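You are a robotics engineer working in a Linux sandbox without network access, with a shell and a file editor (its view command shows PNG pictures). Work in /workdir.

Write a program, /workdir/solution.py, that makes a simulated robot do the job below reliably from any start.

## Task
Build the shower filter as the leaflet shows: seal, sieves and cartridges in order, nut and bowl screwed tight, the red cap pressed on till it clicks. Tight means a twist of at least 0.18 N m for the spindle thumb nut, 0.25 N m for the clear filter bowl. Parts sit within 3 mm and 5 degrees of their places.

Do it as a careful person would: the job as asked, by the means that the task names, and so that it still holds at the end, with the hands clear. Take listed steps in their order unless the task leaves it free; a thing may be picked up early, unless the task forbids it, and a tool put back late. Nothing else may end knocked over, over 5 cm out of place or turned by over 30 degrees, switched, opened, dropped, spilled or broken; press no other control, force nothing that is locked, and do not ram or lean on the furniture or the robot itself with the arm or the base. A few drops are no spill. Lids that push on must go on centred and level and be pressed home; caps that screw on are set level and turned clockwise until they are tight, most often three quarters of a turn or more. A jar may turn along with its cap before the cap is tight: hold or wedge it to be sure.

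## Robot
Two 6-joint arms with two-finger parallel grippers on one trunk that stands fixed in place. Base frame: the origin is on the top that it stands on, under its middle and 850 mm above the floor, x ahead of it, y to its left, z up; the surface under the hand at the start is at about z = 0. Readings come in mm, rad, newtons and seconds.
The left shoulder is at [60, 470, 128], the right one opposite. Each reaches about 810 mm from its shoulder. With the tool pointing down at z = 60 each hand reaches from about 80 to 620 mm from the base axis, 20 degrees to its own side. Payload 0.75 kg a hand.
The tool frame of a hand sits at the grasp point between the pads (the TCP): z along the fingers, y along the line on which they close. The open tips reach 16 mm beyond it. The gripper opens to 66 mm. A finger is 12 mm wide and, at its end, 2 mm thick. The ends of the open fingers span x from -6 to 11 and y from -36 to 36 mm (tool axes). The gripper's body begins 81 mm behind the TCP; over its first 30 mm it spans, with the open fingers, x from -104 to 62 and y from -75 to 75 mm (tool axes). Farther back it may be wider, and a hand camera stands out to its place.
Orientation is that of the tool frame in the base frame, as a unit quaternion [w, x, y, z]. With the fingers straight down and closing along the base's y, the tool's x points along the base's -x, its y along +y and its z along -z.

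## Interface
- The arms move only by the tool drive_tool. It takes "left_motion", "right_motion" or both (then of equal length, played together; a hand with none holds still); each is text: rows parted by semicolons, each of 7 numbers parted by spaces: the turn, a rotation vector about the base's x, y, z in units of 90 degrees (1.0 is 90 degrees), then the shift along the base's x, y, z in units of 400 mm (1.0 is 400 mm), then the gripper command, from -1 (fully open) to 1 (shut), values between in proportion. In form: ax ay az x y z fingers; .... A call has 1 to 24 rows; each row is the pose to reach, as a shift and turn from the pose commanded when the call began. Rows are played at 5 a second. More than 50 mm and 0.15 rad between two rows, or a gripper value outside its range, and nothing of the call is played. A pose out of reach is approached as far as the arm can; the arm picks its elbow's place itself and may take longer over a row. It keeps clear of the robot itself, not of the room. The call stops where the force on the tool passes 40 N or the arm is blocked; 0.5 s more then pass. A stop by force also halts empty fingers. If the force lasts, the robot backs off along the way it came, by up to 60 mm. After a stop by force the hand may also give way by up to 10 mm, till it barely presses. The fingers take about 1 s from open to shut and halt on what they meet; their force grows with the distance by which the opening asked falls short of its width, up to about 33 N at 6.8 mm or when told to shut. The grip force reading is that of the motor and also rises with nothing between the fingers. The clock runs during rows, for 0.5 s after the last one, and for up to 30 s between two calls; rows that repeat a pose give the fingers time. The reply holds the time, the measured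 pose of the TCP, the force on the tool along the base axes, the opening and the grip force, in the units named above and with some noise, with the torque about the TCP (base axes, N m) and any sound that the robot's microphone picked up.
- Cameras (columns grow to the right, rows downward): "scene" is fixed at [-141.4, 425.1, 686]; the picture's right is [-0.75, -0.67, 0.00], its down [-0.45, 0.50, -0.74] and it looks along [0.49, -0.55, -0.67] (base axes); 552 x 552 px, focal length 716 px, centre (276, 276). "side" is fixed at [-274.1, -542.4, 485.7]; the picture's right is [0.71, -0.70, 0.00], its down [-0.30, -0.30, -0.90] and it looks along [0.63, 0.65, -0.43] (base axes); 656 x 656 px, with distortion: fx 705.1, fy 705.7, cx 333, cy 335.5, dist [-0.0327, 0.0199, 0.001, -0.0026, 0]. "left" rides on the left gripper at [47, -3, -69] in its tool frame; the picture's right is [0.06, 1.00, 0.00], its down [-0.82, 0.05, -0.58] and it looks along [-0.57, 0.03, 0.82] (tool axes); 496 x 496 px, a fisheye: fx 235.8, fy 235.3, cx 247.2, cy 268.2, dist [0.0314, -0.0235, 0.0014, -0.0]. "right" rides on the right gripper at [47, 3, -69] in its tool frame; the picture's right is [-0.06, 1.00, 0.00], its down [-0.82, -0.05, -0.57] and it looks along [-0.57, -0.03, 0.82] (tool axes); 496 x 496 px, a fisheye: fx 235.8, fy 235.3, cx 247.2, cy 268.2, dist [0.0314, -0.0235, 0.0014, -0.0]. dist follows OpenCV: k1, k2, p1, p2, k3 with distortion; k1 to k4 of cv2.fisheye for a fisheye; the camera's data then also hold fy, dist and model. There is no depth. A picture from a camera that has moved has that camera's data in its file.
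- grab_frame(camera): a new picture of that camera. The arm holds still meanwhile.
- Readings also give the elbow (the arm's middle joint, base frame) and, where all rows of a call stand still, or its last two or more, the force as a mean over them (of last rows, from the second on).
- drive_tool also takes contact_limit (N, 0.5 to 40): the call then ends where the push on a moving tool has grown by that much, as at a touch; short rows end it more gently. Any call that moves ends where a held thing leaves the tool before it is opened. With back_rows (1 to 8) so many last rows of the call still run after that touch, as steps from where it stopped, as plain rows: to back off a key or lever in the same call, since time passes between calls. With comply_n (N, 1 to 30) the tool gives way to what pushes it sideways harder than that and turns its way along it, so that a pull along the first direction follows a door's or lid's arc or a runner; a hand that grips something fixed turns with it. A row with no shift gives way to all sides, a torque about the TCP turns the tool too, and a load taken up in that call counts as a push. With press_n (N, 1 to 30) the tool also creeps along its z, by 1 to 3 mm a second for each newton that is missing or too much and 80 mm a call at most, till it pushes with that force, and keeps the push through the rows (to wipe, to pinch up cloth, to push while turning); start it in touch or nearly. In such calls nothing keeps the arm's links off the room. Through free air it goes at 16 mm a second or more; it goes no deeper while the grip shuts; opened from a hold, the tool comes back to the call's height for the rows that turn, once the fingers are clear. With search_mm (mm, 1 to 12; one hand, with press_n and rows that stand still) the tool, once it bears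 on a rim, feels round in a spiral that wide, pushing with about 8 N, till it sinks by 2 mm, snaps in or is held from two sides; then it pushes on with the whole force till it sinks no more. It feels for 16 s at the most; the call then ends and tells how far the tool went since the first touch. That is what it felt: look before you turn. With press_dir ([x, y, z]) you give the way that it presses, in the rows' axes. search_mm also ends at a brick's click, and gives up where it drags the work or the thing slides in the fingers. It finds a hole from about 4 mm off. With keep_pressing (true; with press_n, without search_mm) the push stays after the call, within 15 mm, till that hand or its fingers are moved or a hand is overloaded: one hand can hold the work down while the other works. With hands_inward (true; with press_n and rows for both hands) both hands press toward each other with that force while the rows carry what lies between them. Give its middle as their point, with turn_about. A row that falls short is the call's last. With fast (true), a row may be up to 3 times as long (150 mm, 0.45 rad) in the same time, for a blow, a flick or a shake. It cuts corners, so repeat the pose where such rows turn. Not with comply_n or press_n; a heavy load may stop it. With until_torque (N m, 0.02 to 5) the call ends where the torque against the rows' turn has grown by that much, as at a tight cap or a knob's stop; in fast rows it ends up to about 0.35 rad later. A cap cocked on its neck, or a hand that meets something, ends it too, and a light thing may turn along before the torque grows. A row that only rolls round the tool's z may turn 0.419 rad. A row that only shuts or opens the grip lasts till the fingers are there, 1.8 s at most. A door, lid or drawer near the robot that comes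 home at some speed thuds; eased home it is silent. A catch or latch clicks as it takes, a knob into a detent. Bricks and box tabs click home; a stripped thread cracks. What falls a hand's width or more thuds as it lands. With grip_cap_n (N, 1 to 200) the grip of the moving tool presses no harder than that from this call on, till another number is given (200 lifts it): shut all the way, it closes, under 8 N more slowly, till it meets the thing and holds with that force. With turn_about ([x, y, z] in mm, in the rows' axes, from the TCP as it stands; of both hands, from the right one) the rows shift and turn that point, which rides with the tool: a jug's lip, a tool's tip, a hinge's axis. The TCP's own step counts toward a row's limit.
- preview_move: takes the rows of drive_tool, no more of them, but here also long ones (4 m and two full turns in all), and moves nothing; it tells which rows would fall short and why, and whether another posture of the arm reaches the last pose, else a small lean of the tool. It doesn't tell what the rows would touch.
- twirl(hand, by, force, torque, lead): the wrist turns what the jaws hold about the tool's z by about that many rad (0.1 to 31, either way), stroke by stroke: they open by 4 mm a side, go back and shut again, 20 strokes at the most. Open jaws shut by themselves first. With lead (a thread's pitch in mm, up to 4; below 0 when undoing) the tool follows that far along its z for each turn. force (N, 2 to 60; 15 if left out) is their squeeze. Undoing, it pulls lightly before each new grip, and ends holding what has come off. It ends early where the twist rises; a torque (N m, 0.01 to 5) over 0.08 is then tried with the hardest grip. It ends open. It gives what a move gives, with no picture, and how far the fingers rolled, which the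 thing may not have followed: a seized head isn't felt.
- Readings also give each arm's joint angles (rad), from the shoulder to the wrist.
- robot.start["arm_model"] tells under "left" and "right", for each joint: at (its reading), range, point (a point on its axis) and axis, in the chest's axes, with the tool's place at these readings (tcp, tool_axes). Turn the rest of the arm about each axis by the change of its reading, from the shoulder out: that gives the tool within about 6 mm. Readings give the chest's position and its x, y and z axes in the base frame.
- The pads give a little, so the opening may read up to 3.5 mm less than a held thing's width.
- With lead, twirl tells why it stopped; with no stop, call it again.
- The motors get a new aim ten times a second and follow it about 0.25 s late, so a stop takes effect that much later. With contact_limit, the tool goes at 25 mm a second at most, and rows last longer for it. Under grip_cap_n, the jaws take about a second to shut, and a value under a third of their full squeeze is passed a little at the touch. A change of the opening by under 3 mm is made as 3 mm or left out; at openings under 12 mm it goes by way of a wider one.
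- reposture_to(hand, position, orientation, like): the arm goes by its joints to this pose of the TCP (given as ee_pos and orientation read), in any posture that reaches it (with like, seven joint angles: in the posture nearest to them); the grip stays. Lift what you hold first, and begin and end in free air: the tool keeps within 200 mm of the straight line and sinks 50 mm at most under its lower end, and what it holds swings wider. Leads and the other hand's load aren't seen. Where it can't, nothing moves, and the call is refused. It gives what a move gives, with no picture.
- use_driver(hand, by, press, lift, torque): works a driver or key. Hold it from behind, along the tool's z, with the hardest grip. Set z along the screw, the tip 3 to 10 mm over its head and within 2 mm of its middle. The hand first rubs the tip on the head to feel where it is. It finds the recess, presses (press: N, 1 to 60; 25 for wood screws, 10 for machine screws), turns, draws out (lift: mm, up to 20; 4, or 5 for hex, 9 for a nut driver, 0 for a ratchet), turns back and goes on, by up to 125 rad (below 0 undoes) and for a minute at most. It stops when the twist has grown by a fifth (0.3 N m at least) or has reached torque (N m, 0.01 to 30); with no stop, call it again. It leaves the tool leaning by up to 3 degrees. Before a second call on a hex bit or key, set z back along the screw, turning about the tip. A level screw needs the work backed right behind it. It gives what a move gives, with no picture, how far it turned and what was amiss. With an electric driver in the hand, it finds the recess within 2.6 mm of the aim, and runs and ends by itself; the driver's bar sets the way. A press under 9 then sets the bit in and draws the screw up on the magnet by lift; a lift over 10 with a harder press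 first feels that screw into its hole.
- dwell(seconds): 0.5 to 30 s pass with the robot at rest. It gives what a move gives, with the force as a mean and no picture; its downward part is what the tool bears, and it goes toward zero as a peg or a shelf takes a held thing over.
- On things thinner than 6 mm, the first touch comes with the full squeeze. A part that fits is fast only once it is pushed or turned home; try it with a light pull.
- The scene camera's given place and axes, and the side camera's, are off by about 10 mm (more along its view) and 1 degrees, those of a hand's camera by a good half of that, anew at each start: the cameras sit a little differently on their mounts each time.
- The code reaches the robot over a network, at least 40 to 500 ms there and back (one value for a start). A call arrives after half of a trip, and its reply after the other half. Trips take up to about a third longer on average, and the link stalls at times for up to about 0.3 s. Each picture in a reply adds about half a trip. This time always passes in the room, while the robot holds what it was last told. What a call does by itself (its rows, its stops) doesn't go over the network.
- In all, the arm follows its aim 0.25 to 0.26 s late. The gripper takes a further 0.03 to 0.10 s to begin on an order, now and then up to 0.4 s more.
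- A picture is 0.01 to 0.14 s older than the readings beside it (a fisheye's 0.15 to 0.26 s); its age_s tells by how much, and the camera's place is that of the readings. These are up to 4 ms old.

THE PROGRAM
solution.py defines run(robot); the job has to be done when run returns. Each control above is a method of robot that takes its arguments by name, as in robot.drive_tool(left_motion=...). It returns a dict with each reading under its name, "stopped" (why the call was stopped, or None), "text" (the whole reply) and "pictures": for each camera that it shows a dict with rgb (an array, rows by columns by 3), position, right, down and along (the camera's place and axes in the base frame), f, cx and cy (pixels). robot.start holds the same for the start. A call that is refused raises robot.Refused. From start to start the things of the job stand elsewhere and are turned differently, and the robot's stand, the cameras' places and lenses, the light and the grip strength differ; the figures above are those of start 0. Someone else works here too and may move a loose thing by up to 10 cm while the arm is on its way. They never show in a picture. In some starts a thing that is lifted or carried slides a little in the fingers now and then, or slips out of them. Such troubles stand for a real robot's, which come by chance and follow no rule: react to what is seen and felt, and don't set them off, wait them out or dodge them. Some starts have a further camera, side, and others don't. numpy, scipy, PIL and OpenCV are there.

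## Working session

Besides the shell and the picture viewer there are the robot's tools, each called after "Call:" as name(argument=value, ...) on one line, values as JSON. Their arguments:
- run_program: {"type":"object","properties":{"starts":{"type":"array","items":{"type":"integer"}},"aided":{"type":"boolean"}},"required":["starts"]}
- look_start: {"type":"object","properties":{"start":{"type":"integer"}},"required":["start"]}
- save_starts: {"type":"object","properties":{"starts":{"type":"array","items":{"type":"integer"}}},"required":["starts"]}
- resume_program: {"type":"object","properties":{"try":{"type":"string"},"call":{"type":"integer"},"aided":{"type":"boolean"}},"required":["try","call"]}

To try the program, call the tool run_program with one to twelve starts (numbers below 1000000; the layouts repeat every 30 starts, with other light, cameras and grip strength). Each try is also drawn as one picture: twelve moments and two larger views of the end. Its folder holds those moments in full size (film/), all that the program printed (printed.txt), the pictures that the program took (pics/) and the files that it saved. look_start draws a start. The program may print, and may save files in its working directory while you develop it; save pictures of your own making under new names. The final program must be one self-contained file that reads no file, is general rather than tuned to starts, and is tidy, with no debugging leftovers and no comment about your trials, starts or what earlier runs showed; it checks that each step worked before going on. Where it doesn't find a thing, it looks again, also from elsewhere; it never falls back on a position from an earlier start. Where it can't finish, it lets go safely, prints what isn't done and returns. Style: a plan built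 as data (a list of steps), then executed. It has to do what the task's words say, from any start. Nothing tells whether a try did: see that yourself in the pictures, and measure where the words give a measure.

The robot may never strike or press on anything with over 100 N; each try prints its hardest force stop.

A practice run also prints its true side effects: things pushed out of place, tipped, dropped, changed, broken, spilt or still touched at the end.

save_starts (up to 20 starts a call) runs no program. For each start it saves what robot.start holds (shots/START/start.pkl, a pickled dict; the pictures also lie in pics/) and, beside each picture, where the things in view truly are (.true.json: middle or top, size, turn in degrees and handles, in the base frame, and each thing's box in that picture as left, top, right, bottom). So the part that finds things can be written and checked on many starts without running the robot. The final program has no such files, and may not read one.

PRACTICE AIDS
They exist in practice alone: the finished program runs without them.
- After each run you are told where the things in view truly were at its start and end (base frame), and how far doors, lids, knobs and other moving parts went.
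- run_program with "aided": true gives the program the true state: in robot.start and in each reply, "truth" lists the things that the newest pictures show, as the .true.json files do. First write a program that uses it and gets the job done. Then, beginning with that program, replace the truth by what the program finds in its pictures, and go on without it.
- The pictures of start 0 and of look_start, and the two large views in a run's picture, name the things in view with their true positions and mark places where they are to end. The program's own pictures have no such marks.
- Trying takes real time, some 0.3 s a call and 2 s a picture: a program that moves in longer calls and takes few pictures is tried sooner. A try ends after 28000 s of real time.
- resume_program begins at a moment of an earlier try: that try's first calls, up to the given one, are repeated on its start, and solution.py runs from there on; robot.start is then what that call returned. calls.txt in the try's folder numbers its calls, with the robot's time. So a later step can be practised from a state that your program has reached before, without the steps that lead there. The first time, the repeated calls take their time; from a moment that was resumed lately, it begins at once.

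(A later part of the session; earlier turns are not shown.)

```bash
cd /workdir && ls -la . src dev && wc -l src/*.py dev/*.py && cat mk && cat src/a_geom.py
```

```text
.:
total 76
drwxr-xr-x 10 agent agent  4096 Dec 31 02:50 .
drwxr-xr-x 22 root  root   4096 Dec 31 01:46 ..
drwxr-xr-x  2 agent agent  4096 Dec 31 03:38 __pycache__
drwxr-xr-x  2 agent agent  4096 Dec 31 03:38 dev
-rwxr-xr-x  1 agent agent   103 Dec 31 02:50 mk
drwxr-xr-x  2 agent agent  4096 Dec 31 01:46 pics
drwxr-xr-x 22 agent agent  4096 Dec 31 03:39 runs
drwxr-xr-x 42 agent agent  4096 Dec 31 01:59 shots
-rw-r--r--  1 agent agent 32287 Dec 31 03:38 solution.py
drwxr-xr-x  2 agent agent  4096 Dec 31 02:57 src
drwxr-xr-x  3 agent agent  4096 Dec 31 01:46 start0
drwxr-xr-x  2 agent agent  4096 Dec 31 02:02 v

dev:
total 108
drwxr-xr-x  2 agent agent 4096 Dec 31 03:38 .
drwxr-xr-x 10 agent agent 4096 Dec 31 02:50 ..
-rw-r--r--  1 agent agent 2995 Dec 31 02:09 ba0.py
-rw-r--r--  1 agent agent 3324 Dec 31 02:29 ba1.py
-rw-r--r--  1 agent agent 2271 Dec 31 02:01 base.py
-rw-r--r--  1 agent agent  816 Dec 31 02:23 dbg.py
-rw-r--r--  1 agent agent 1661 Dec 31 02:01 e1.py
-rw-r--r--  1 agent agent 1428 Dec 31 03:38 e10.py
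-rw-r--r--  1 agent agent 1580 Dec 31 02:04 e2.py
-rw-r--r--  1 agent agent 2873 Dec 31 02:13 e3.py
-rw-r--r--  1 agent agent 3415 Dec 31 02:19 e4.py
-rw-r--r--  1 agent agent 1778 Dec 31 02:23 e5.py
-rw-r--r--  1 agent agent 1297 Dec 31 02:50 e6.py
-rw-r--r--  1 agent agent 1537 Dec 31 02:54 e7.py
-rw-r--r--  1 agent agent 2087 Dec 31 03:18 e8.py
-rw-r--r--  1 agent agent 1171 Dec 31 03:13 e9.py
-rw-r--r--  1 agent agent 2914 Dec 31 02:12 fing.py
-rw-r--r--  1 agent agent 3590 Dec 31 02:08 fit0.py
-rw-r--r--  1 agent agent 1337 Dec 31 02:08 kin.py
-rw-r--r--  1 agent agent 3879 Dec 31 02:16 lib.py
-rw-r--r--  1 agent agent  651 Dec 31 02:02 mp.py
-rw-r--r--  1 agent agent 4776 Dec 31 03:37 off.py
-rw-r--r--  1 agent agent 2222 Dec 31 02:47 terms.py
-rw-r--r--  1 agent agent 1401 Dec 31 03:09 x0.py
-rw-r--r--  1 agent agent 4167 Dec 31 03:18 x1.py

src:
total 48
drwxr-xr-x  2 agent agent  4096 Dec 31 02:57 .
drwxr-xr-x 10 agent agent  4096 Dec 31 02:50 ..
-rw-r--r--  1 agent agent  4644 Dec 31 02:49 a_geom.py
-rw-r--r--  1 agent agent 12577 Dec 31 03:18 b_view.py
-rw-r--r--  1 agent agent  6470 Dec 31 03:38 c_arm.py
-rw-r--r--  1 agent agent  4951 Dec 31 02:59 d_shape.py
  129 src/a_geom.py
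  250 src/b_view.py
  143 src/c_arm.py
   95 src/d_shape.py
   56 dev/ba0.py
   47 dev/ba1.py
   43 dev/base.py
   17 dev/dbg.py
   32 dev/e1.py
   22 dev/e10.py
   30 dev/e2.py
   53 dev/e3.py
   57 dev/e4.py
   31 dev/e5.py
   28 dev/e6.py
   30 dev/e7.py
   35 dev/e8.py
   19 dev/e9.py
   52 dev/fing.py
   66 dev/fit0.py
   29 dev/kin.py
   80 dev/lib.py
   10 dev/mp.py
   79 dev/off.py
   32 dev/terms.py
   27 dev/x0.py
   65 dev/x1.py
 1557 total
#!/bin/bash
cd /workdir; cat src/*.py dev/dbg.py "$@" > solution.py; python3 -m py_compile solution.py
"""Builds the shower filter: seal, sieves and cartridges, thumb nut, bowl, vent cap.

Lengths are in mm and angles in rad unless a name says otherwise.
"""
import cv2
import numpy as np
from scipy.spatial.transform import Rotation

UP = np.array([0.0, 0.0, 1.0])
HANDS = ("left", "right")


class Failure(Exception):
    """A step could not be carried out."""


# ---------------------------------------------------------------- geometry

def vec(*values):
    return np.array(values, float)


def norm(v):
    return np.linalg.norm(v, axis=-1)


def unit(v):
    return v / (norm(v)[..., None] + 1e-12)


def turn(rotvec):
    return cv2.Rodrigues(np.asarray(rotvec, float))[0]


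def turn_between(R0, R1):
    return Rotation.from_matrix(R1 @ R0.T).as_rotvec()


def wrap(angle):
    return (angle + np.pi) % (2 * np.pi) - np.pi


def flat(angle):
    """Level unit vectors with these headings."""
    return np.stack([np.cos(angle), np.sin(angle), 0 * angle], -1)


def at_height(place, z):
    return vec(place[0], place[1], z)


def attitude(heading, lean=0.0, roll=0.0):
    """Tool axes: fingers down, leaned toward the heading, rolled about themselves."""
    down = np.diag([-1.0, 1.0, -1.0])
    return turn(UP * heading) @ turn([0, -lean, 0]) @ down @ turn(UP * roll)


class Chain:
    """Kinematics of one arm in the base frame."""

    USED = [0, 1, 3, 4, 5, 6]

    def __init__(self, start, hand):
        model = start["arm_model"][hand]
        origin, axes = np.array(start["chest position"]), np.array(start["chest axes"])
        self.zero = np.array(model["at"])[self.USED]
        self.limits = np.array(model["range"])[self.USED]
        self.points = origin + np.array(model["point"])[self.USED] @ axes
        self.axes = unit(np.array(model["axis"])[self.USED] @ axes)
        self.tcp = origin + np.array(model["tcp"]) @ axes
        self.tool = Rotation.from_matrix((np.array(model["tool_axes"]) @ axes).T).as_matrix()

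    def frames(self, q):
        """Tool place and axes, and each joint's axis and a point on it."""
        R, shift, axes, points = np.eye(3), np.zeros(3), [], []
        for axis, point, angle in zip(self.axes, self.points, q - self.zero):
            axes.append(R @ axis)
            points.append(R @ point + shift)
            R = R @ turn(axis * angle)
            shift = points[-1] - R @ point
        return R @ self.tcp + shift, R @ self.tool, np.array(axes), np.array(points)

    def pose(self, q):
        return self.frames(q)[:2]

    def jacobian(self, q):
        p, _, axes, points = self.frames(q)
        return np.vstack([np.cross(axes, p - points).T, axes.T])

    def solve(self, p, R, q):
        """Joint angles near q for this pose, or None where it is out of reach."""
        q, scale = np.array(q, float), vec(1, 1, 1, 200, 200, 200)
        for _ in range(40):
            p0, R0 = self.pose(q)
            miss = np.r_[p - p0, turn_between(R0, R)] * scale
            if norm(miss) < 0.01:
                inside = (q > self.limits[:, 0] + 0.06) & (q < self.limits[:, 1] - 0.06)
                return q if inside.all() and q[2] > 0.42 else None
            J = self.jacobian(q) * scale[:, None]
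            step = np.linalg.solve(J.T @ J + np.eye(6), J.T @ miss)
            q += step * min(1.0, 0.4 / np.abs(step).max())
        return None


class RealChain(Chain):
    """The arm as it really is at given readings, with the errors that calibration finds."""

    SPREAD = vec(0.015, 0.01, 0.01, 0.05, 0.05, 0.05,      # joint zeros
                 *[0.007] * 6,                             # joint gains
                 3, 3, 3, 0.008, 0.008,                    # shift and tilt of the foot
                 1, 1, 1, 0.005, 0.005, 0.005)             # shift and twist of the camera mount

    def __init__(self, start, hand):
        super().__init__(start, hand)
        self.errors = np.zeros(len(self.SPREAD))

    def frames(self, q):
        zeros, gains, shift, tilt, _ = np.split(self.errors, [6, 12, 15, 17])
        p, R, axes, points = super().frames(q + zeros + gains * (q - self.zero))
        B = turn([*tilt, 0])
        shift = shift + points[0] - B @ points[0]
        return B @ p + shift, B @ R, axes @ B.T, points @ B.T + shift

    def error_slopes(self, q):
        """How each error shifts the camera's mount and turns it about the TCP."""
        p, R, _, points = self.frames(q)
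        J, level, none = self.jacobian(q), np.eye(3)[:2], np.zeros((3, 3))
        tilt = np.vstack([np.cross(level, p - points[0]).T, level.T])
        return np.hstack([J, J * (q - self.zero), np.eye(6)[:, :3], tilt, np.block([[R, none], [none, R]])])
```

```bash
cd /workdir && cat src/b_view.py
```

```text
# ---------------------------------------------------------------- pictures

class View:
    """A hand camera's picture, with the joint readings and the best known camera pose."""

    def __init__(self, picture, arm, q):
        self.arm, self.q, self.opening = arm, q, arm.opening
        self.raw = picture["rgb"]
        self.rgb = cv2.GaussianBlur(self.raw.astype(np.float32), (0, 0), 0.7)
        self.focal = vec(picture["f"], picture.get("fy", picture["f"]))
        self.centre = vec(picture["cx"], picture["cy"])
        self.dist = np.array(picture["dist"], float)[:4]
        self.slack, self.fingers = np.zeros(6), None
        self.update()

    def update(self):
        """Work out the true poses of tool and camera from the arm's calibration."""
        tcp, R = self.arm.real.pose(self.q)
        self.tcp, self.tool = tcp + self.slack[:3], turn(self.slack[3:]) @ R
        shift, twist = np.split(self.arm.real.errors[-6:], 2)
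        mount = self.tool @ turn(twist)
        self.eye, self.axes = self.tcp + mount @ (self.arm.eye + shift), mount @ self.arm.eye_axes

    def bend(self, angle):
        return angle * np.polyval(np.r_[self.dist[::-1], 1.0], angle * angle)

    def pixels(self, points):
        d = (points - self.eye) @ self.axes
        r = np.hypot(d[..., 0], d[..., 1]) + 1e-9
        angle = np.minimum(np.arctan2(r, d[..., 2]), 1.5)
        return d[..., :2] * (self.bend(angle) / r)[..., None] * self.focal + self.centre

    def rays(self, uv):
        """Directions in the camera's own axes."""
        d = (uv - self.centre) / self.focal
        angles = np.linspace(0, 1.5, 600)
        angle = np.interp(norm(d), self.bend(angles), angles)[..., None]
        return np.concatenate([unit(d) * np.sin(angle), np.cos(angle)], -1)

    def sample(self, uv, image=None):
        xy = uv.reshape(-1, uv.shape[-2], 2).astype(np.float32)
        image = self.rgb if image is None else image
        out = cv2.remap(image, xy[..., 0], xy[..., 1], cv2.INTER_LINEAR)
        return out.reshape(uv.shape[:-1] + image.shape[2:])

    def in_field(self, uv):
        inside = ((uv > 4) & (uv < np.array(self.raw.shape[1::-1]) - 5)).all(-1)
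        return inside & (norm((uv - self.centre) / self.focal) < 1.08)

    def hidden(self, uv):
        """Whether these pixels lie on the hand's own fingers, or at their edges."""
        if self.fingers is None:
            self.fingers = np.zeros(self.raw.shape[:2], np.float32)
            corners = np.vstack([FINGER, FINGER_BACK]) + vec(0, self.opening / 2, 0)
            ring = np.vstack([np.linspace(a, b, 8) for a, b in zip(corners, np.roll(corners, -1, 0))])
            for sign in (1, -1):
                outline = self.pixels(self.tcp + (ring * vec(1, sign, 1)) @ self.tool.T)
                cv2.fillPoly(self.fingers, [np.round(outline).astype(np.int32)], 1.0)
            self.fingers = cv2.dilate(self.fingers, np.ones((5, 5)))
        return self.sample(np.atleast_2d(uv), self.fingers) > 0.5

    def across(self, points, tangents):
        """Pixels of contour points and their normals, on the tangents' right side."""
        uv = self.pixels(points)
        t = unit(self.pixels(points + 0.05 * tangents) - uv)
        return uv, np.stack([-t[..., 1], t[..., 0]], -1)

    def edges(self, points, tangents, reach, rate):
        """Find a contour's edges within reach pixels; rate(left, right) scores colour pairs."""
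        uv, normal = self.across(points, tangents)
        steps = np.arange(-reach - 1.0, reach + 1.01, 0.5)
        colours = self.sample(uv[:, None] + steps[:, None] * normal[:, None])
        score = rate(colours[:, :-4], colours[:, 4:])
        rows, best = np.arange(len(uv)), np.clip(score.argmax(1), 1, score.shape[1] - 2)
        a, b, c = (score[rows, best + k] for k in (-1, 0, 1))
        shift = steps[best + 2] + 0.25 * (a - c) / np.minimum(a - 2 * b + c, -1e-6)
        shift = np.where((b >= a) & (b >= c), shift, 0.0)
        uv = uv + normal * shift[:, None]
        along = np.stack([normal[:, 1], -normal[:, 0]], -1)
        planes = unit(np.cross(self.rays(uv), self.rays(uv + along)))
        sides = self.sample(uv[:, None] + vec(-2.5, 2.5)[:, None] * normal[:, None])
        return planes, np.where((b >= a) & (b >= c) & self.in_field(uv), b, 0.0), sides

    def misses(self, points, planes):
        """Pixels by which points miss their edges, and the slopes of that per mm."""
        d = points - self.eye
        slopes = planes @ self.axes.T * (self.focal[0] / norm(d))[:, None]
        miss = (slopes * d).sum(1)
        return miss, slopes - d * (miss / norm(d) ** 2)[:, None]


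def warmth(rgb):
    return rgb[..., 0] - rgb[..., 1]


def cauchy(miss, scale):
    return 1.0 / (1.0 + (miss / scale) ** 2)


# ---------------------------------------------------------------- calibration

FINGER = vec([16.6, 18.5, -23.2], [8.75, 0.5, 16.7], [-0.9, 0.0, 15.7], [-19.6, 5.45, -32.2])
FINGER_BACK = vec([-30, 10, -65], [0, 60, -65], [22, 40, -55])
TRAY_HALF, TRAY_RIM, TRAY_FLOOR = vec(95, 80), 12.0, 4.0


def finger_outline(opening):
    """Points and tangents of both fingers' outlines in tool axes, the finger on their left."""
    corners = FINGER + vec(0, opening / 2, 0)
    shares = (np.linspace(0, 0.93, 12), np.linspace(0.2, 0.8, 5), np.linspace(0.06, 1, 14))
    spans = np.diff(corners, axis=0)
    points = np.vstack([c + s[:, None] * d for c, d, s in zip(corners, spans, shares)])
    tangents = np.vstack([np.tile(unit(d), (len(s), 1)) for d, s in zip(spans, shares)])
    mirror = vec(1, -1, 1)
    return np.vstack([points, points * mirror]), np.vstack([tangents, -tangents * mirror])


def find_mount(view):
    """Find from the fingers' outlines how the camera really sits on its hand."""
    arm = view.arm
    points, tangents = (a @ view.tool.T for a in finger_outline(view.opening))
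    points += view.tcp
    shifts = np.mgrid[-18:19:2, -14:15:2, -21:22:3].reshape(3, -1).T.astype(float)
    normal = view.across(points, tangents)[1]
    uv = view.pixels(points - (shifts @ view.tool.T)[:, None])
    grey = view.rgb.mean(2) + 5
    contrast = view.sample(uv + 3 * normal, grey) / np.maximum(view.sample(uv - 3 * normal, grey), 1)
    change = np.r_[shifts[np.clip(contrast - 1, -0.2, 1).sum(1).argmax()], 0, 0, 0]
    eye, axes, prior = arm.eye, arm.eye_axes, np.diag(vec(5, 5, 5, 0.008, 0.008, 0.008) ** -2.0)
    for reach in (6, 4, 3, 2, 2, 0):
        arm.eye, arm.eye_axes = eye + change[:3], turn(change[3:]) @ axes
        view.update()
        if reach:
            planes, score, _ = view.edges(points, tangents, reach, lambda a, b: (b - a).mean(-1))
            miss, slopes = view.misses(points, planes)
            miss += 0.2
            weight = (score > 12) * cauchy(miss, reach / 5) / 0.4 ** 2
            J = -np.hstack([slopes @ view.tool, np.cross(points - view.eye, slopes) @ view.tool])
            change -= np.linalg.solve(J.T * weight @ J + prior, J.T @ (weight * miss) + prior @ change)
    return np.mean((score > 12) & (np.abs(miss) < 0.7))


def tray_outline(tray, eye):
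    """Points and tangents of a tray's outline as seen from eye, the tray on their left."""
    points, tangents = [], []
    for k in range(4):
        out = flat(tray[2] + k * np.pi / 2)
        along, reach = np.cross(UP, out), TRAY_HALF[1 - k % 2] - 12
        side = at_height(tray, 0) + out * TRAY_HALF[k % 2]
        z = 4.5 if (eye - side) @ out > 0 else TRAY_RIM - 0.3
        spots = np.arange(-reach, reach + 0.1, 5.0)[:, None]
        points.append(side + UP * z + along * spots)
        tangents.append(np.tile(along, (len(spots), 1)))
    return np.vstack(points), np.vstack(tangents)


def find_tray(view, side):
    """Place and heading of the teal tray on this side (+1 left, -1 right), or None."""
    cell, corner = 4.0, vec(-50, -600)
    grid = np.stack(np.meshgrid(np.arange(170), np.arange(300), indexing="ij"), -1) * cell + corner
    uv = view.pixels(np.dstack([grid, np.full(grid.shape[:2], 8.0)]))
    rgb = view.sample(uv)
    teal = np.clip(-warmth(rgb) / (rgb.sum(-1) + 30) * 25, -1, 1) * view.in_field(uv)
    patch = np.stack(np.meshgrid(*[np.arange(-36, 37) * cell] * 2, indexing="ij"), -1)
    best = (0.0, None)
    for heading in np.radians(np.arange(0, 180, 5)):
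        local = np.abs(patch @ turn(UP * heading)[:2, :2])
        beyond = (local - TRAY_HALF).max(-1)
        mask = 1.0 * ((beyond < 0) & (beyond > -30)) - 1.0 * ((beyond >= 0) & (beyond < 20))
        score = cv2.filter2D(teal.astype(np.float32), -1, mask / np.abs(mask).sum())
        score[grid[..., 1] * side < 0] = 0
        index = np.unravel_index(score.argmax(), score.shape)
        if score[index] > best[0]:
            best = (score[index], np.r_[grid[index], heading])
    return best[1] if best[0] > 0.4 else None


def tray_edges(view, tray, reach):
    """The tray's edges in a picture: points in the tray's own axes, and edge planes."""
    points, tangents = tray_outline(tray, view.eye)
    planes, score, sides = view.edges(points, tangents, reach, lambda a, b: warmth(b) - warmth(a))
    good = (score > 10) & (warmth(sides[:, 0]) < -4) & (warmth(sides[:, 1]) > 8)
    return (points[good] - at_height(tray, 0)) @ turn(UP * tray[2]), planes[good]


class Survey:
    """Calibrates both arms against the trays' edges, with every picture that is taken."""

    SLACK = np.diag(np.repeat([0.6, 0.002], 3) ** -2.0)

    def __init__(self, arms, trays):
        self.arms, self.trays, self.views = list(arms), np.array(trays), []
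        self.untouched = [True, True]

    def tray_terms(self, view):
        """Misses of a picture's tray edges, and their slopes by its pose and the trays' poses."""
        misses, rows = [], []
        for k, (tray, (local, planes)) in enumerate(zip(self.trays, view.tray_edges)):
            arms = local @ turn(UP * tray[2]).T
            miss, slopes = view.misses(arms + at_height(tray, 0), planes)
            by_tray = np.zeros((len(miss), 6))
            by_tray[:, 3 * k:3 * k + 3] = np.c_[slopes[:, :2], np.cross(arms, slopes)[:, 2]]
            by_turn = np.cross(arms + at_height(tray, 0) - view.tcp, slopes)
            misses.append(miss)
            rows.append(np.c_[-slopes, -by_turn, by_tray])
        return np.concatenate(misses), np.vstack(rows)

    def adjust(self):
        """One Gauss-Newton step for the arms' errors, the trays and each picture's own slack."""
        size = len(RealChain.SPREAD)
        H = np.diag(np.r_[RealChain.SPREAD, RealChain.SPREAD, [100, 100, 1] * 2] ** -2.0)
        b = H @ np.r_[self.arms[0].real.errors, self.arms[1].real.errors, np.zeros(6)]
        own_terms = []
        for view in self.views:
            miss, rows = self.tray_terms(view)
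            weight = cauchy(miss, max(view.reach / 6, 0.4)) / max(view.reach / 4, 0.5) ** 2
            own, shared = rows[:, :6], np.zeros((len(miss), len(b)))
            first = size * self.arms.index(view.arm)
            shared[:, first:first + size] = own @ view.arm.real.error_slopes(view.q)
            shared[:, -6:] = rows[:, 6:]
            inverse = np.linalg.inv(own.T * weight @ own + self.SLACK)
            link, pull = shared.T * weight @ own, own.T @ (weight * miss) + self.SLACK @ view.slack
            H += shared.T * weight @ shared - link @ inverse @ link.T
            b += shared.T @ (weight * miss) - link @ inverse @ pull
            own_terms.append((inverse, link, pull))
        step = -np.linalg.solve(H, b)
        for arm, change in zip(self.arms, np.split(step[:-6], 2)):
            arm.real.errors += change
        self.trays += step[-6:].reshape(2, 3)
        for view, (inverse, link, pull) in zip(self.views, own_terms):
            view.slack = view.slack - inverse @ (pull + link.T @ step)
            view.update()

    def add(self, views, reaches=(6, 3, 2)):
        """Take these pictures in, looking for their edges within ever fewer pixels."""
        self.views += [view for view in views if view not in self.views]
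        for reach in reaches:
            for view in views:
                view.reach = reach
                view.tray_edges = [tray_edges(view, tray, reach) if untouched else (np.zeros((0, 3)),) * 2
                                   for tray, untouched in zip(self.trays, self.untouched)]
            for _ in range(3 if reach > 6 else 1):
                self.adjust()
        self.adjust()

    def agreement(self, view):
        """How many of a picture's tray edges lie where the calibration puts them."""
        return int((np.abs(self.tray_terms(view)[0]) < 0.6).sum())
```

```bash
cd /workdir && cat src/c_arm.py src/d_shape.py
```

```text
# ---------------------------------------------------------------- arms

class Arm:
    """One arm: its calibration, and moves that make up for the joints' friction.

    Poses handed in and out are true poses of the tool, not the motors' readings.
    """

    def __init__(self, robot, name):
        self.robot, self.name = robot, name
        self.chain, self.real = Chain(robot.start, name), RealChain(robot.start, name)
        self.side = 1 if name == "left" else -1
        self.band = vec(2.5, 15, 7, 4, 4.5, 3.3) / 1000
        self.sag = vec(0, 13, -13, 0, 18, 0) / 1000
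        self.fingers = -1.0
        self.read(robot.start)
        self.aim = self.q - self.sag
        picture = robot.start["pictures"][name]
        self.eye = (picture["position"] - self.chain.tcp) @ self.chain.tool
        self.eye_axes = self.given_axes = self.chain.tool.T @ camera_axes(picture)

    def read(self, reply):
        self.reply = reply
        self.opening = reply[self.name + "_gripper_width"]
        q = np.array(reply[self.name + "_joint angles"])[Chain.USED]
        J = self.chain.jacobian(q)[:3]
        miss = reply[self.name + "_ee_pos"] - self.chain.pose(q)[0]
        self.q = q + J.T @ np.linalg.solve(J @ J.T + 4000 * np.eye(3), miss)

    def pose(self):
        return self.real.pose(self.q)

    def view(self, picture):
        R = camera_axes(picture) @ self.given_axes.T
        q = self.chain.solve(np.array(self.reply[self.name + "_ee_pos"]), R, self.q)
        return View(picture, self, self.q if q is None else q)

    def look(self):
        self.read(self.robot.dwell(seconds=0.5))
        return self.view(self.robot.grab_frame(camera=self.name)["pictures"][self.name])

    def path(self, poses, step=25.0, start=None):
        """Joint readings along straight lines through these poses, or None if out of reach."""
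        q = self.q if start is None else start
        p0, R0 = self.real.pose(q)
        path = []
        for p, R in poses:
            rotvec = turn_between(R0, R)
            count = int(max(1, np.ceil(max(norm(p - p0) / step, norm(rotvec) / 0.09))))
            for share in np.arange(1, count + 1) / count:
                q = self.real.solve(p0 + (p - p0) * share, turn(rotvec * share) @ R0, q)
                if q is None:
                    return None
                path.append(q)
            p0, R0 = p, R
        return path

    def play(self, aims, **options):
        """Send the motors through these joint aims; returns why they were stopped, if they were."""
        poses = [self.chain.pose(self.aim)]
        for aim in aims:
            (p0, R0), (p, R) = poses[-1], self.chain.pose(aim)
            rotvec = turn_between(R0, R)
            count = int(max(1, np.ceil(max(norm(p - p0) / 45, norm(rotvec) / 0.14))))
            poses += [(p0 + (p - p0) * s, turn(rotvec * s) @ R0) for s in np.arange(1, count + 1) / count]
        for first in range(0, len(poses) - 1, 22):
            p0, R0 = poses[first]
            rows = [[*turn_between(R0, R) / (np.pi / 2), *(p - p0) / 400, self.fingers]
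                    for p, R in poses[first + 1:first + 23]]
            text = "; ".join(" ".join(f"{value:.6f}" for value in row) for row in rows)
            self.read(self.robot.drive_tool(**{self.name + "_motion": text}, **options))
            if self.reply["stopped"] or "out of reach" in self.reply["text"]:
                self.forget_aim()
                return self.reply["stopped"] or "out of reach"
        self.aim = aims[-1].copy()
        return None

    def forget_aim(self):
        self.aim = self.q - self.sag

    def follow(self, path, learn=True, **options):
        """Take the joints along a path, each aim set ahead by that joint's friction."""
        rubbing, last, run, aims = np.zeros(6), self.q, np.zeros(6), []
        for q in path:
            way = np.where(np.abs(q - last) > 2e-4, np.sign(q - last), rubbing)
            run = np.where(way == rubbing, run, 0) + np.abs(q - last)
            rubbing, last = way, q
            aims.append(q - self.sag + rubbing * self.band)
        stopped = self.play(aims + aims[-1:] * 2, **options)
        if not stopped and learn:
            slid = run > 0.005
            self.aim[slid] += (self.q - last)[slid]
        return stopped

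    def go(self, *poses, step=25.0, **options):
        path = self.path(poses, step)
        if path is None:
            raise Failure(f"the {self.name} hand cannot reach {np.round(poses[-1][0])}")
        return self.follow(path, **options)

    def settle(self, p, R, tolerance=0.35, run_up=8.0):
        """Come to a pose precisely, from above and with every joint sliding as it arrives."""
        goal, above = self.real.solve(p, R, self.q), self.real.solve(p + UP * run_up, R, self.q)
        if goal is None or above is None:
            raise Failure(f"the {self.name} hand cannot reach {np.round(p)}")
        back = np.sign(above - goal) * np.maximum(np.abs(above - goal), 0.011)
        for _ in range(5):
            self.follow([goal + back * share for share in (1, 1, 0.8, 0.6, 0.4, 0.2, 0)])
            miss = self.pose()[0] - p
            if norm(miss[:2]) < tolerance and abs(miss[2]) < 3 * tolerance:
                break

    def feel_friction(self):
        """Measure how far the joints trail their aims here, by swaying them a little."""
        q, lags = self.q, []
        sway = vec(0.012, -0.02, -0.02, 0.02, -0.02, 0.02)
        for k, sign in enumerate((1, -1, 1, -1, 1)):
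            goal = q + sway * (sign > 0)
            self.follow(np.linspace(self.q, goal, 6)[1:])
            lags.append((goal - self.q) * np.sign(sway) * sign)
        self.band = np.maximum(self.band + np.mean(lags[1:], 0) / 2, 0.001)

    def relax(self):
        """Aim the motors at where the joints are, so that they do not creep on."""
        self.play([self.q - self.sag])

    def set_fingers(self, opening, force=None):
        self.relax()
        self.fingers = float(np.clip(1 - opening / 33, -1, 1))
        self.play([self.aim] * 3, **({} if force is None else {"grip_cap_n": force}))

    def force(self):
        return np.array(self.reply[self.name + "_contact_force"])

    def radial(self, place):
        """The heading from the arm's foot to a place."""
        return np.arctan2(*(place - self.chain.points[0])[1::-1])


def camera_axes(picture):
    return Rotation.from_matrix(np.array([picture[k] for k in ("right", "down", "along")]).T).as_matrix()


# ---------------------------------------------------------------- round things

class Shape:
    """A round thing's visible lines: rims (radius, height, face) and walls (radius, low, high).

    A rim's face is 1 where it bounds a top, -1 an underside; 0 shows its near half only.
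    """

    def __init__(self, radius, height, rims, walls=()):
        self.radius, self.height, self.rims, self.walls = radius, height, rims, walls

    def outline(self, foot, axis, eye):
        """Points and tangents in runs of four, and the number of the line that each lies on."""
        up = (eye - foot) @ axis
        away = max(norm(eye - foot - up * axis), 1e-3)
        front = (eye - foot - up * axis) / away
        side = np.cross(axis, front)
        points, tangents, lines = [], [], []
        for k, (radius, height, face) in enumerate(self.rims):
            count = 4 * int(np.clip(radius * 0.8, 4, 16))
            whole = face * (up - height) * radius > 0.8 * away
            span = np.pi if whole else 0.85 * np.arccos(min(radius / away, 1))
            count = count if whole else 4 * (count // 8)
            angle = span * ((np.arange(count) + 0.5) / count * 2 - 1)[:, None]
            points.append(foot + height * axis + radius * (np.cos(angle) * front + np.sin(angle) * side))
            tangents.append(np.cos(angle) * side - np.sin(angle) * front)
            lines += [k] * count
        for k, (radius, low, high) in enumerate(self.walls, len(self.rims)):
            if away > 1.5 * radius:
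                heights = np.linspace(low, high, 4 * int(np.clip((high - low) / 8, 1, 8)))[:, None]
                inward = radius / away
                for sign in (1, -1):
                    out = inward * front + sign * np.sqrt(1 - inward ** 2) * side
                    points.append(foot + heights * axis + radius * out)
                    tangents.append(np.tile(sign * axis, (len(heights), 1)))
                    lines += [k] * len(heights)
        return np.vstack(points), np.vstack(tangents), np.array(lines)


def colour_step(a, b):
    return norm(a - b) / np.sqrt((a + b).sum(-1) + 60) * 25


def outline_scores(view, shape, foot, axis, shifts):
    """How well a shape's outline shows in a picture, for each of these shifts."""
    points, tangents, _ = shape.outline(foot, axis, view.eye)
    normal = view.across(points, tangents)[1]
    uv = view.pixels(points + shifts[:, None])
    seen = view.in_field(uv) & ~view.hidden(uv)
    a, b = (view.sample(uv + k * normal).reshape(len(uv), -1, 4, 3).mean(2) for k in (-1.2, 1.2))
    step = colour_step(a, b) * seen.reshape(len(uv), -1, 4).all(2)
    return (step / (step + 25)).mean(1)


def search(views, shape, foot, axis, reach, step):
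    """The place within reach (per axis) where the shape's outline shows best."""
    ticks = [np.arange(-(r // step), r // step + 1) * step for r in reach]
    shifts = np.stack(np.meshgrid(*ticks), -1).reshape(-1, 3)
    scores = sum(outline_scores(view, shape, foot, axis, shifts) for view in views)
    return foot + shifts[scores.argmax()]


def fit(views, shape, foot, axis, spread, reaches=(3, 2, 1.5, 1.5)):
    """Fit a shape to its edges: its foot, its axis and the share of its outline that agrees.

    spread is how far the shift and the turn may be off along the base's axes.
    """
    prior, change = np.diag(np.asarray(spread, float) ** -2.0), np.zeros(6)
    for reach in reaches:
        place, along = foot + change[:3], turn(change[3:]) @ axis
        H, b, agree = prior.copy(), prior @ change, []
        for view in views:
            points, tangents, _ = shape.outline(place, along, view.eye)
            uv = view.pixels(points)
            seen = view.in_field(uv) & ~view.hidden(uv)
            planes, score, _ = view.edges(points, tangents, reach, colour_step)
            miss, slopes = view.misses(points, planes)
            weight = seen * score ** 2 / (score ** 2 + 20 ** 2) * cauchy(miss, reach / 3) / 0.7 ** 2
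            J = np.hstack([slopes, np.cross(points - place, slopes)])
            H, b = H + J.T * weight @ J, b + J.T @ (weight * miss)
            agree += list(((score > 6) & (np.abs(miss) < 0.8))[seen])
        change -= np.linalg.solve(H, b)
    return foot + change[:3], turn(change[3:]) @ axis, np.sum(agree) / max(len(agree), 12)


HEAD = Shape(31, 142, [(30.5, 31.3, 1), (20.8, 44.7, 1), (3.2, 142, 1)], [(3.8, 56, 140)])
SEAL = Shape(27.5, 5, [(27.5, 4.8, 1), (22.7, 4.8, 1), (27.5, 0.3, 0)])
SIEVE = Shape(18, 8, [(18, 7.8, 1), (4.2, 8, 1), (18, 0.3, 0)], [(17.9, 1, 7)])
CARTRIDGE = Shape(18, 22, [(18, 21.6, 1), (4.2, 22.2, 1), (17.9, 1, 0)], [(17.8, 2, 20)])
NUT = Shape(13.2, 14, [(13.1, 13.7, 1), (3.6, 14, 1), (12.4, 4.4, 0)], [(13, 5, 13)])
BOWL = Shape(26, 130, [(27.4, 0.6, 0), (27, 15.4, 0), (9, 121, 1), (4.1, 130, 1)],
             [(27.4, 1, 13), (25.8, 20, 105), (4.7, 123, 129)])
CAP = Shape(8.8, 16, [(8.9, 12.8, 1), (8.6, 0.3, 0)], [(8.7, 1, 12)])
```

```bash
cd /workdir && cat dev/dbg.py dev/x0.py dev/x1.py dev/e8.py
```

```text
import pickle, builtins
class Rec:
    "records all calls for offline replay"
    def __init__(s, robot): s._r = robot; s.start = robot.start; s.Refused = robot.Refused; s.log = [('start', {}, s._strip(robot.start))]; s.notes = []
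    def _strip(s, o): return {k: (v if k != 'pictures' else {c: {a: b for a, b in p.items() if a != 'rgb'} for c, p in v.items()}) for k, v in o.items()}
    def __getattr__(s, name):
        f = getattr(s._r, name)
        def g(**kw):
            o = f(**kw); s.log.append((name, kw, s._strip(o))); return o
        return g
    def dump(s): pickle.dump(s.log, open('log.pkl', 'wb'))
_out = None
def say(*a):
    global _out
    if _out is None: _out = open('out.txt', 'w')
    builtins.print(*a, file=_out, flush=True)
np.set_printoptions(precision=1, suppress=True, linewidth=200)

def radial(arm, p):
    return np.arctan2(p[1] - arm.chain.points[0][1], p[0] - arm.chain.points[0][0])

def park(a):
    p, R = a.pose()
    a.go(*[(at_height(p, 200), R)] * int(p[2] < 190), (vec(200, 330 * a.side, 260), attitude(-0.8 * a.side)))

def calibrate(robot):
    A = {h: Arm(robot, h) for h in HANDS}
    V = [A[h].view(robot.start['pictures'][h]) for h in HANDS]
    for v in V: say('mount', find_mount(v), v.arm.eye)
    trays = [find_tray(v, v.arm.side) for v in V]
    park(A['right'])
    for a, t in zip(A.values(), trays):
        for dx, inward, z, swing, lean, roll in ((10, 70, 230, 0.6, 0, 0), (0, 110, 200, 0, 0.6, 0), (-30, 0, 190, -0.3, 0.3, 0.7), (20, -20, 200, 0.5, 0.1, -0.6), (-20, 20, 190, 0, 0, 0)):
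            p = vec(t[0] + dx, t[1] - a.side * inward, z)
            a.go((p, attitude(radial(a, p) + swing * a.side, lean, roll)))
            V.append(a.look())
        park(a)
    S = Survey(A.values(), trays); S.add(V, (30, 20, 12, 6, 3, 2))
    say('trays', S.trays, [S.agreement(v) for v in V])
    T = robot.start['truth']; N = {t['name']: np.array(t['centre']) for t in T}
    a, b = N['cartridge tray'], N['filter parts tray']; c, d = at_height(S.trays[0], 6), at_height(S.trays[1], 6)
    Rz = turn(UP * (np.arctan2(*(c - d)[1::-1]) - np.arctan2(*(a - b)[1::-1])))
    tomap = lambda p: Rz @ (np.array(p) - (a + b) / 2) + (c + d) / 2
    return A, S, tomap

STANDING = [3, 3, 0.3, 1e-4, 1e-4, 1e-4]
LOOSE = [3, 3, 3, 0.08, 0.08, 0.08]
TIP = vec(8.7, 0, 16)
LEAN = 0.6

class Lab:
    def __init__(s, robot):
        s.robot = robot; s.A, s.S, s.tomap = calibrate(robot); s.L, s.R = s.A['left'], s.A['right']
        s.T = {}
        for t in robot.start['truth']: s.T[t['name'] + ('2' if t['name'] in s.T else '')] = at_height(s.tomap(t['centre']), t['foot_top_z'][0])
        s.head = s.T['filter head']; s.n = 0
    def look(s, a):
        v = a.look(); s.S.add([v]); s.truth = {}
        for t in s.robot.log[-1][2].get('truth', []): s.truth[t['name'] + ('2' if t['name'] in s.truth else '')] = t
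        return v
    def tr(s, *names):
        for n, t in s.truth.items():
            if any(k in n for k in names): say('   truth', n, t['centre'], t['size'], t['foot_top_z'], 'yaw', t['yaw'], 'tilt', t['tilt'])
    def st(s, a, tag, p=None):
        say(' ', len(s.robot.log) - 1, tag, a.pose()[0] - (0 if p is None else p), 'F', a.force(), 'M', np.array(a.reply[a.name + '_moment']) * 100, 'w', a.opening, a.reply[a.name + '_grip_force'], a.reply['stopped'], [l for l in a.reply['text'].split('\n') if 'sound' in l.lower()])
    def observe(s, a):
        h = 0.7 if a is s.R else a.radial(s.head) + 0.15
        p, R = a.pose(); q = at_height(s.head, 175) - flat(h) * 105
        a.go(*[(at_height(p, 190), R)] * int(p[2] < 165), (q, attitude(h, LEAN)))
    def pick(s, a, name, shape, R, point, force, w0=None, high=190, mid=0):
        "point: where the foot is to be in tool axes"
        foot = s.T[name]; p0, R0 = a.pose()
        a.fingers = 1 - (w0 or min(66, 2 * shape.radius + 12)) / 33
        p = foot - R @ point
        a.go((at_height(p0, max(p0[2], high)), R0), (at_height(p, high), R), (p + UP * 40, R))
        v = s.look(a); f = search([v], shape, foot, UP, (5, 5, 0), 1.); foot, _, q = fit([v], shape, f, UP, STANDING); say('found', name, foot - s.T[name], q)
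        p = foot - R @ point
        s.S.untouched[HANDS.index(a.name)] = False
        a.settle(p + UP * 22, R, 0.7); a.go((p + UP * 8, R), step=5); s.st(a, 'pre', p); a.go((p, R), step=3); s.st(a, 'down', p)
        a.set_fingers(0, force); s.st(a, 'shut', p)
        p1, R1 = a.pose(); held = ((foot - p1) @ R1) * [1, 0, 1] + [0, mid, 0], UP @ R1
        a.go((p + UP * 15, R), step=5); a.go((p + UP * 60, R)); s.st(a, 'lifted', p)
        v = s.look(a); s.tr(name[:5]); return s.inhand(a, [v], shape, held)
    def inhand(s, a, views, shape, held):
        v = views[0]; f, ax, q = fit(views, shape, v.tcp + v.tool @ held[0], v.tool @ held[1], LOOSE, (5, 3, 2, 1.5, 1.5))
        new = (f - v.tcp) @ v.tool, ax @ v.tool
        say('  in hand', new[0], 'change', new[0] - held[0], (new[1] - held[1]) * 57.3, round(q, 2)); return new
    def align(s, a, o, shape, held, R, z, target=HEAD):
        def pose(z):
            Rn = turn(np.cross(R @ held[1], UP)) @ R; return at_height(s.head, z) - Rn @ held[0], Rn
        p, Rn = pose(max(z, 146) + 15); p0, R0 = a.pose(); a.go((at_height(p0, p[2]), R0), (p, Rn))
        for k in range(4):
            zz = z if k else max(z, 146) + 8
            a.settle(*pose(zz), 0.5); views = [s.look(a), s.look(o)]
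            h = search(views, target, s.head, UP, (4, 4, 0), 1.) if k == 0 else s.head
            h, _, q = fit(views, target, h, UP, STANDING); say('  head moved', h - s.head, round(q, 2)); s.head = h
            held = s.inhand(a, views, shape, held); v = views[0]
            off = v.tcp + v.tool @ held[0] - at_height(s.head, z); say('  off', off, 'tilt', v.tool @ held[1] * 57.3, 'slack', v.slack[:3])
            s.head = at_height(s.head, 0)
            if k and norm(off[:2]) < 0.8: break
        p, Rn = a.pose(); return p - off * [1, 1, 1], Rn, held
    def lower(s, a, p, R, z, stops):
        for zz in stops:
            q = p + UP * (zz - z); a.go((q, R), step=4); s.st(a, 'z=%.0f' % zz, q)
    def release(s, a, shape, R, w=None):
        a.set_fingers(w or min(66, 2 * shape.radius + 12)); s.st(a, 'open')
        p, R = a.pose(); back = -unit(R[:, 2] * [1, 1, 0])
        a.go((p + UP * 5, R), (p + UP * 40 + back * 30, R), step=8); v = s.look(a)
        return v
def run(robot):
    robot = Rec(robot)
    try:
        s = Lab(robot); L, R = s.L, s.R
        s.observe(L)
        Rm = attitude(0.2, 0.8); side = flat(0.2 + np.pi / 2) * 25
        held = s.pick(R, 'seal ring', SEAL, Rm, TIP + (-UP * 1.0 + flat(0.2) * 2 + side) @ Rm, 8, w0=16, mid=(side @ Rm)[1])
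        Rm = attitude(0.6, 0.8)
        p, Rn, held = s.align(R, L, SEAL, held, Rm, 150)
        s.lower(R, p, Rn, 150, (125, 100, 75, 55, 50)); vs = [s.look(R), s.look(L)]; s.tr('seal', 'head')
        held = s.inhand(R, vs, SEAL, held); off = vs[0].tcp + vs[0].tool @ held[0] - s.head; say('off', off)
        p = R.pose()[0] - off + UP * 52; R.settle(p, Rn, 0.5)
        s.lower(R, p, Rn, 52, (47, 44)); s.look(R); s.look(L); s.tr('seal', 'head')
        R.set_fingers(14); s.look(L); s.tr('seal', 'head')
        s.release(R, SEAL, Rn, 14); s.tr('seal', 'head')
        s.observe(R)
        z = 44.
        for name, shape in (('sieve disc', SIEVE), ('white floss cartridge', CARTRIDGE), ('black carbon cartridge', CARTRIDGE), ('orange bead cartridge', CARTRIDGE), ('sieve disc2', SIEVE)):
            h = L.radial(s.T[name]); Rm = attitude(h, LEAN)
            held = s.pick(L, name, shape, Rm, TIP + (-UP * 1.5 + flat(h)) @ Rm, 12)
            Rm = attitude(L.radial(s.head), LEAN)
            p, Rn, held = s.align(L, R, shape, held, Rm, 147)
            s.lower(L, p, Rn, 147, (139, 130))
            s.lower(L, p, Rn, 147, list(np.linspace(130, z + 7, int((130 - z) / 25) + 2)[1:]) + [z + 1.5])
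            s.release(L, shape, Rn); s.tr(name[:5], 'head'); z += shape.height
        s.observe(L)
        h = 0.2; Rm = attitude(h, LEAN)
        held = s.pick(R, 'spindle thumb nut', NUT, Rm, TIP + (-UP * 3 + flat(h)) @ Rm, 12)
        p, Rn, held = s.align(R, L, NUT, held, attitude(0.6, LEAN), 147)
        for z in (142, 139, 136, 133, 130, 127):
            s.lower(R, p, Rn, 147, (z,)); s.look(L); s.tr('nut', 'head')
            if R.pose()[0][2] - (p[2] + z - 147) > 3: break
        s.release(R, NUT, Rn); s.look(L); s.tr('nut', 'head')
    finally:
        robot.dump()
```

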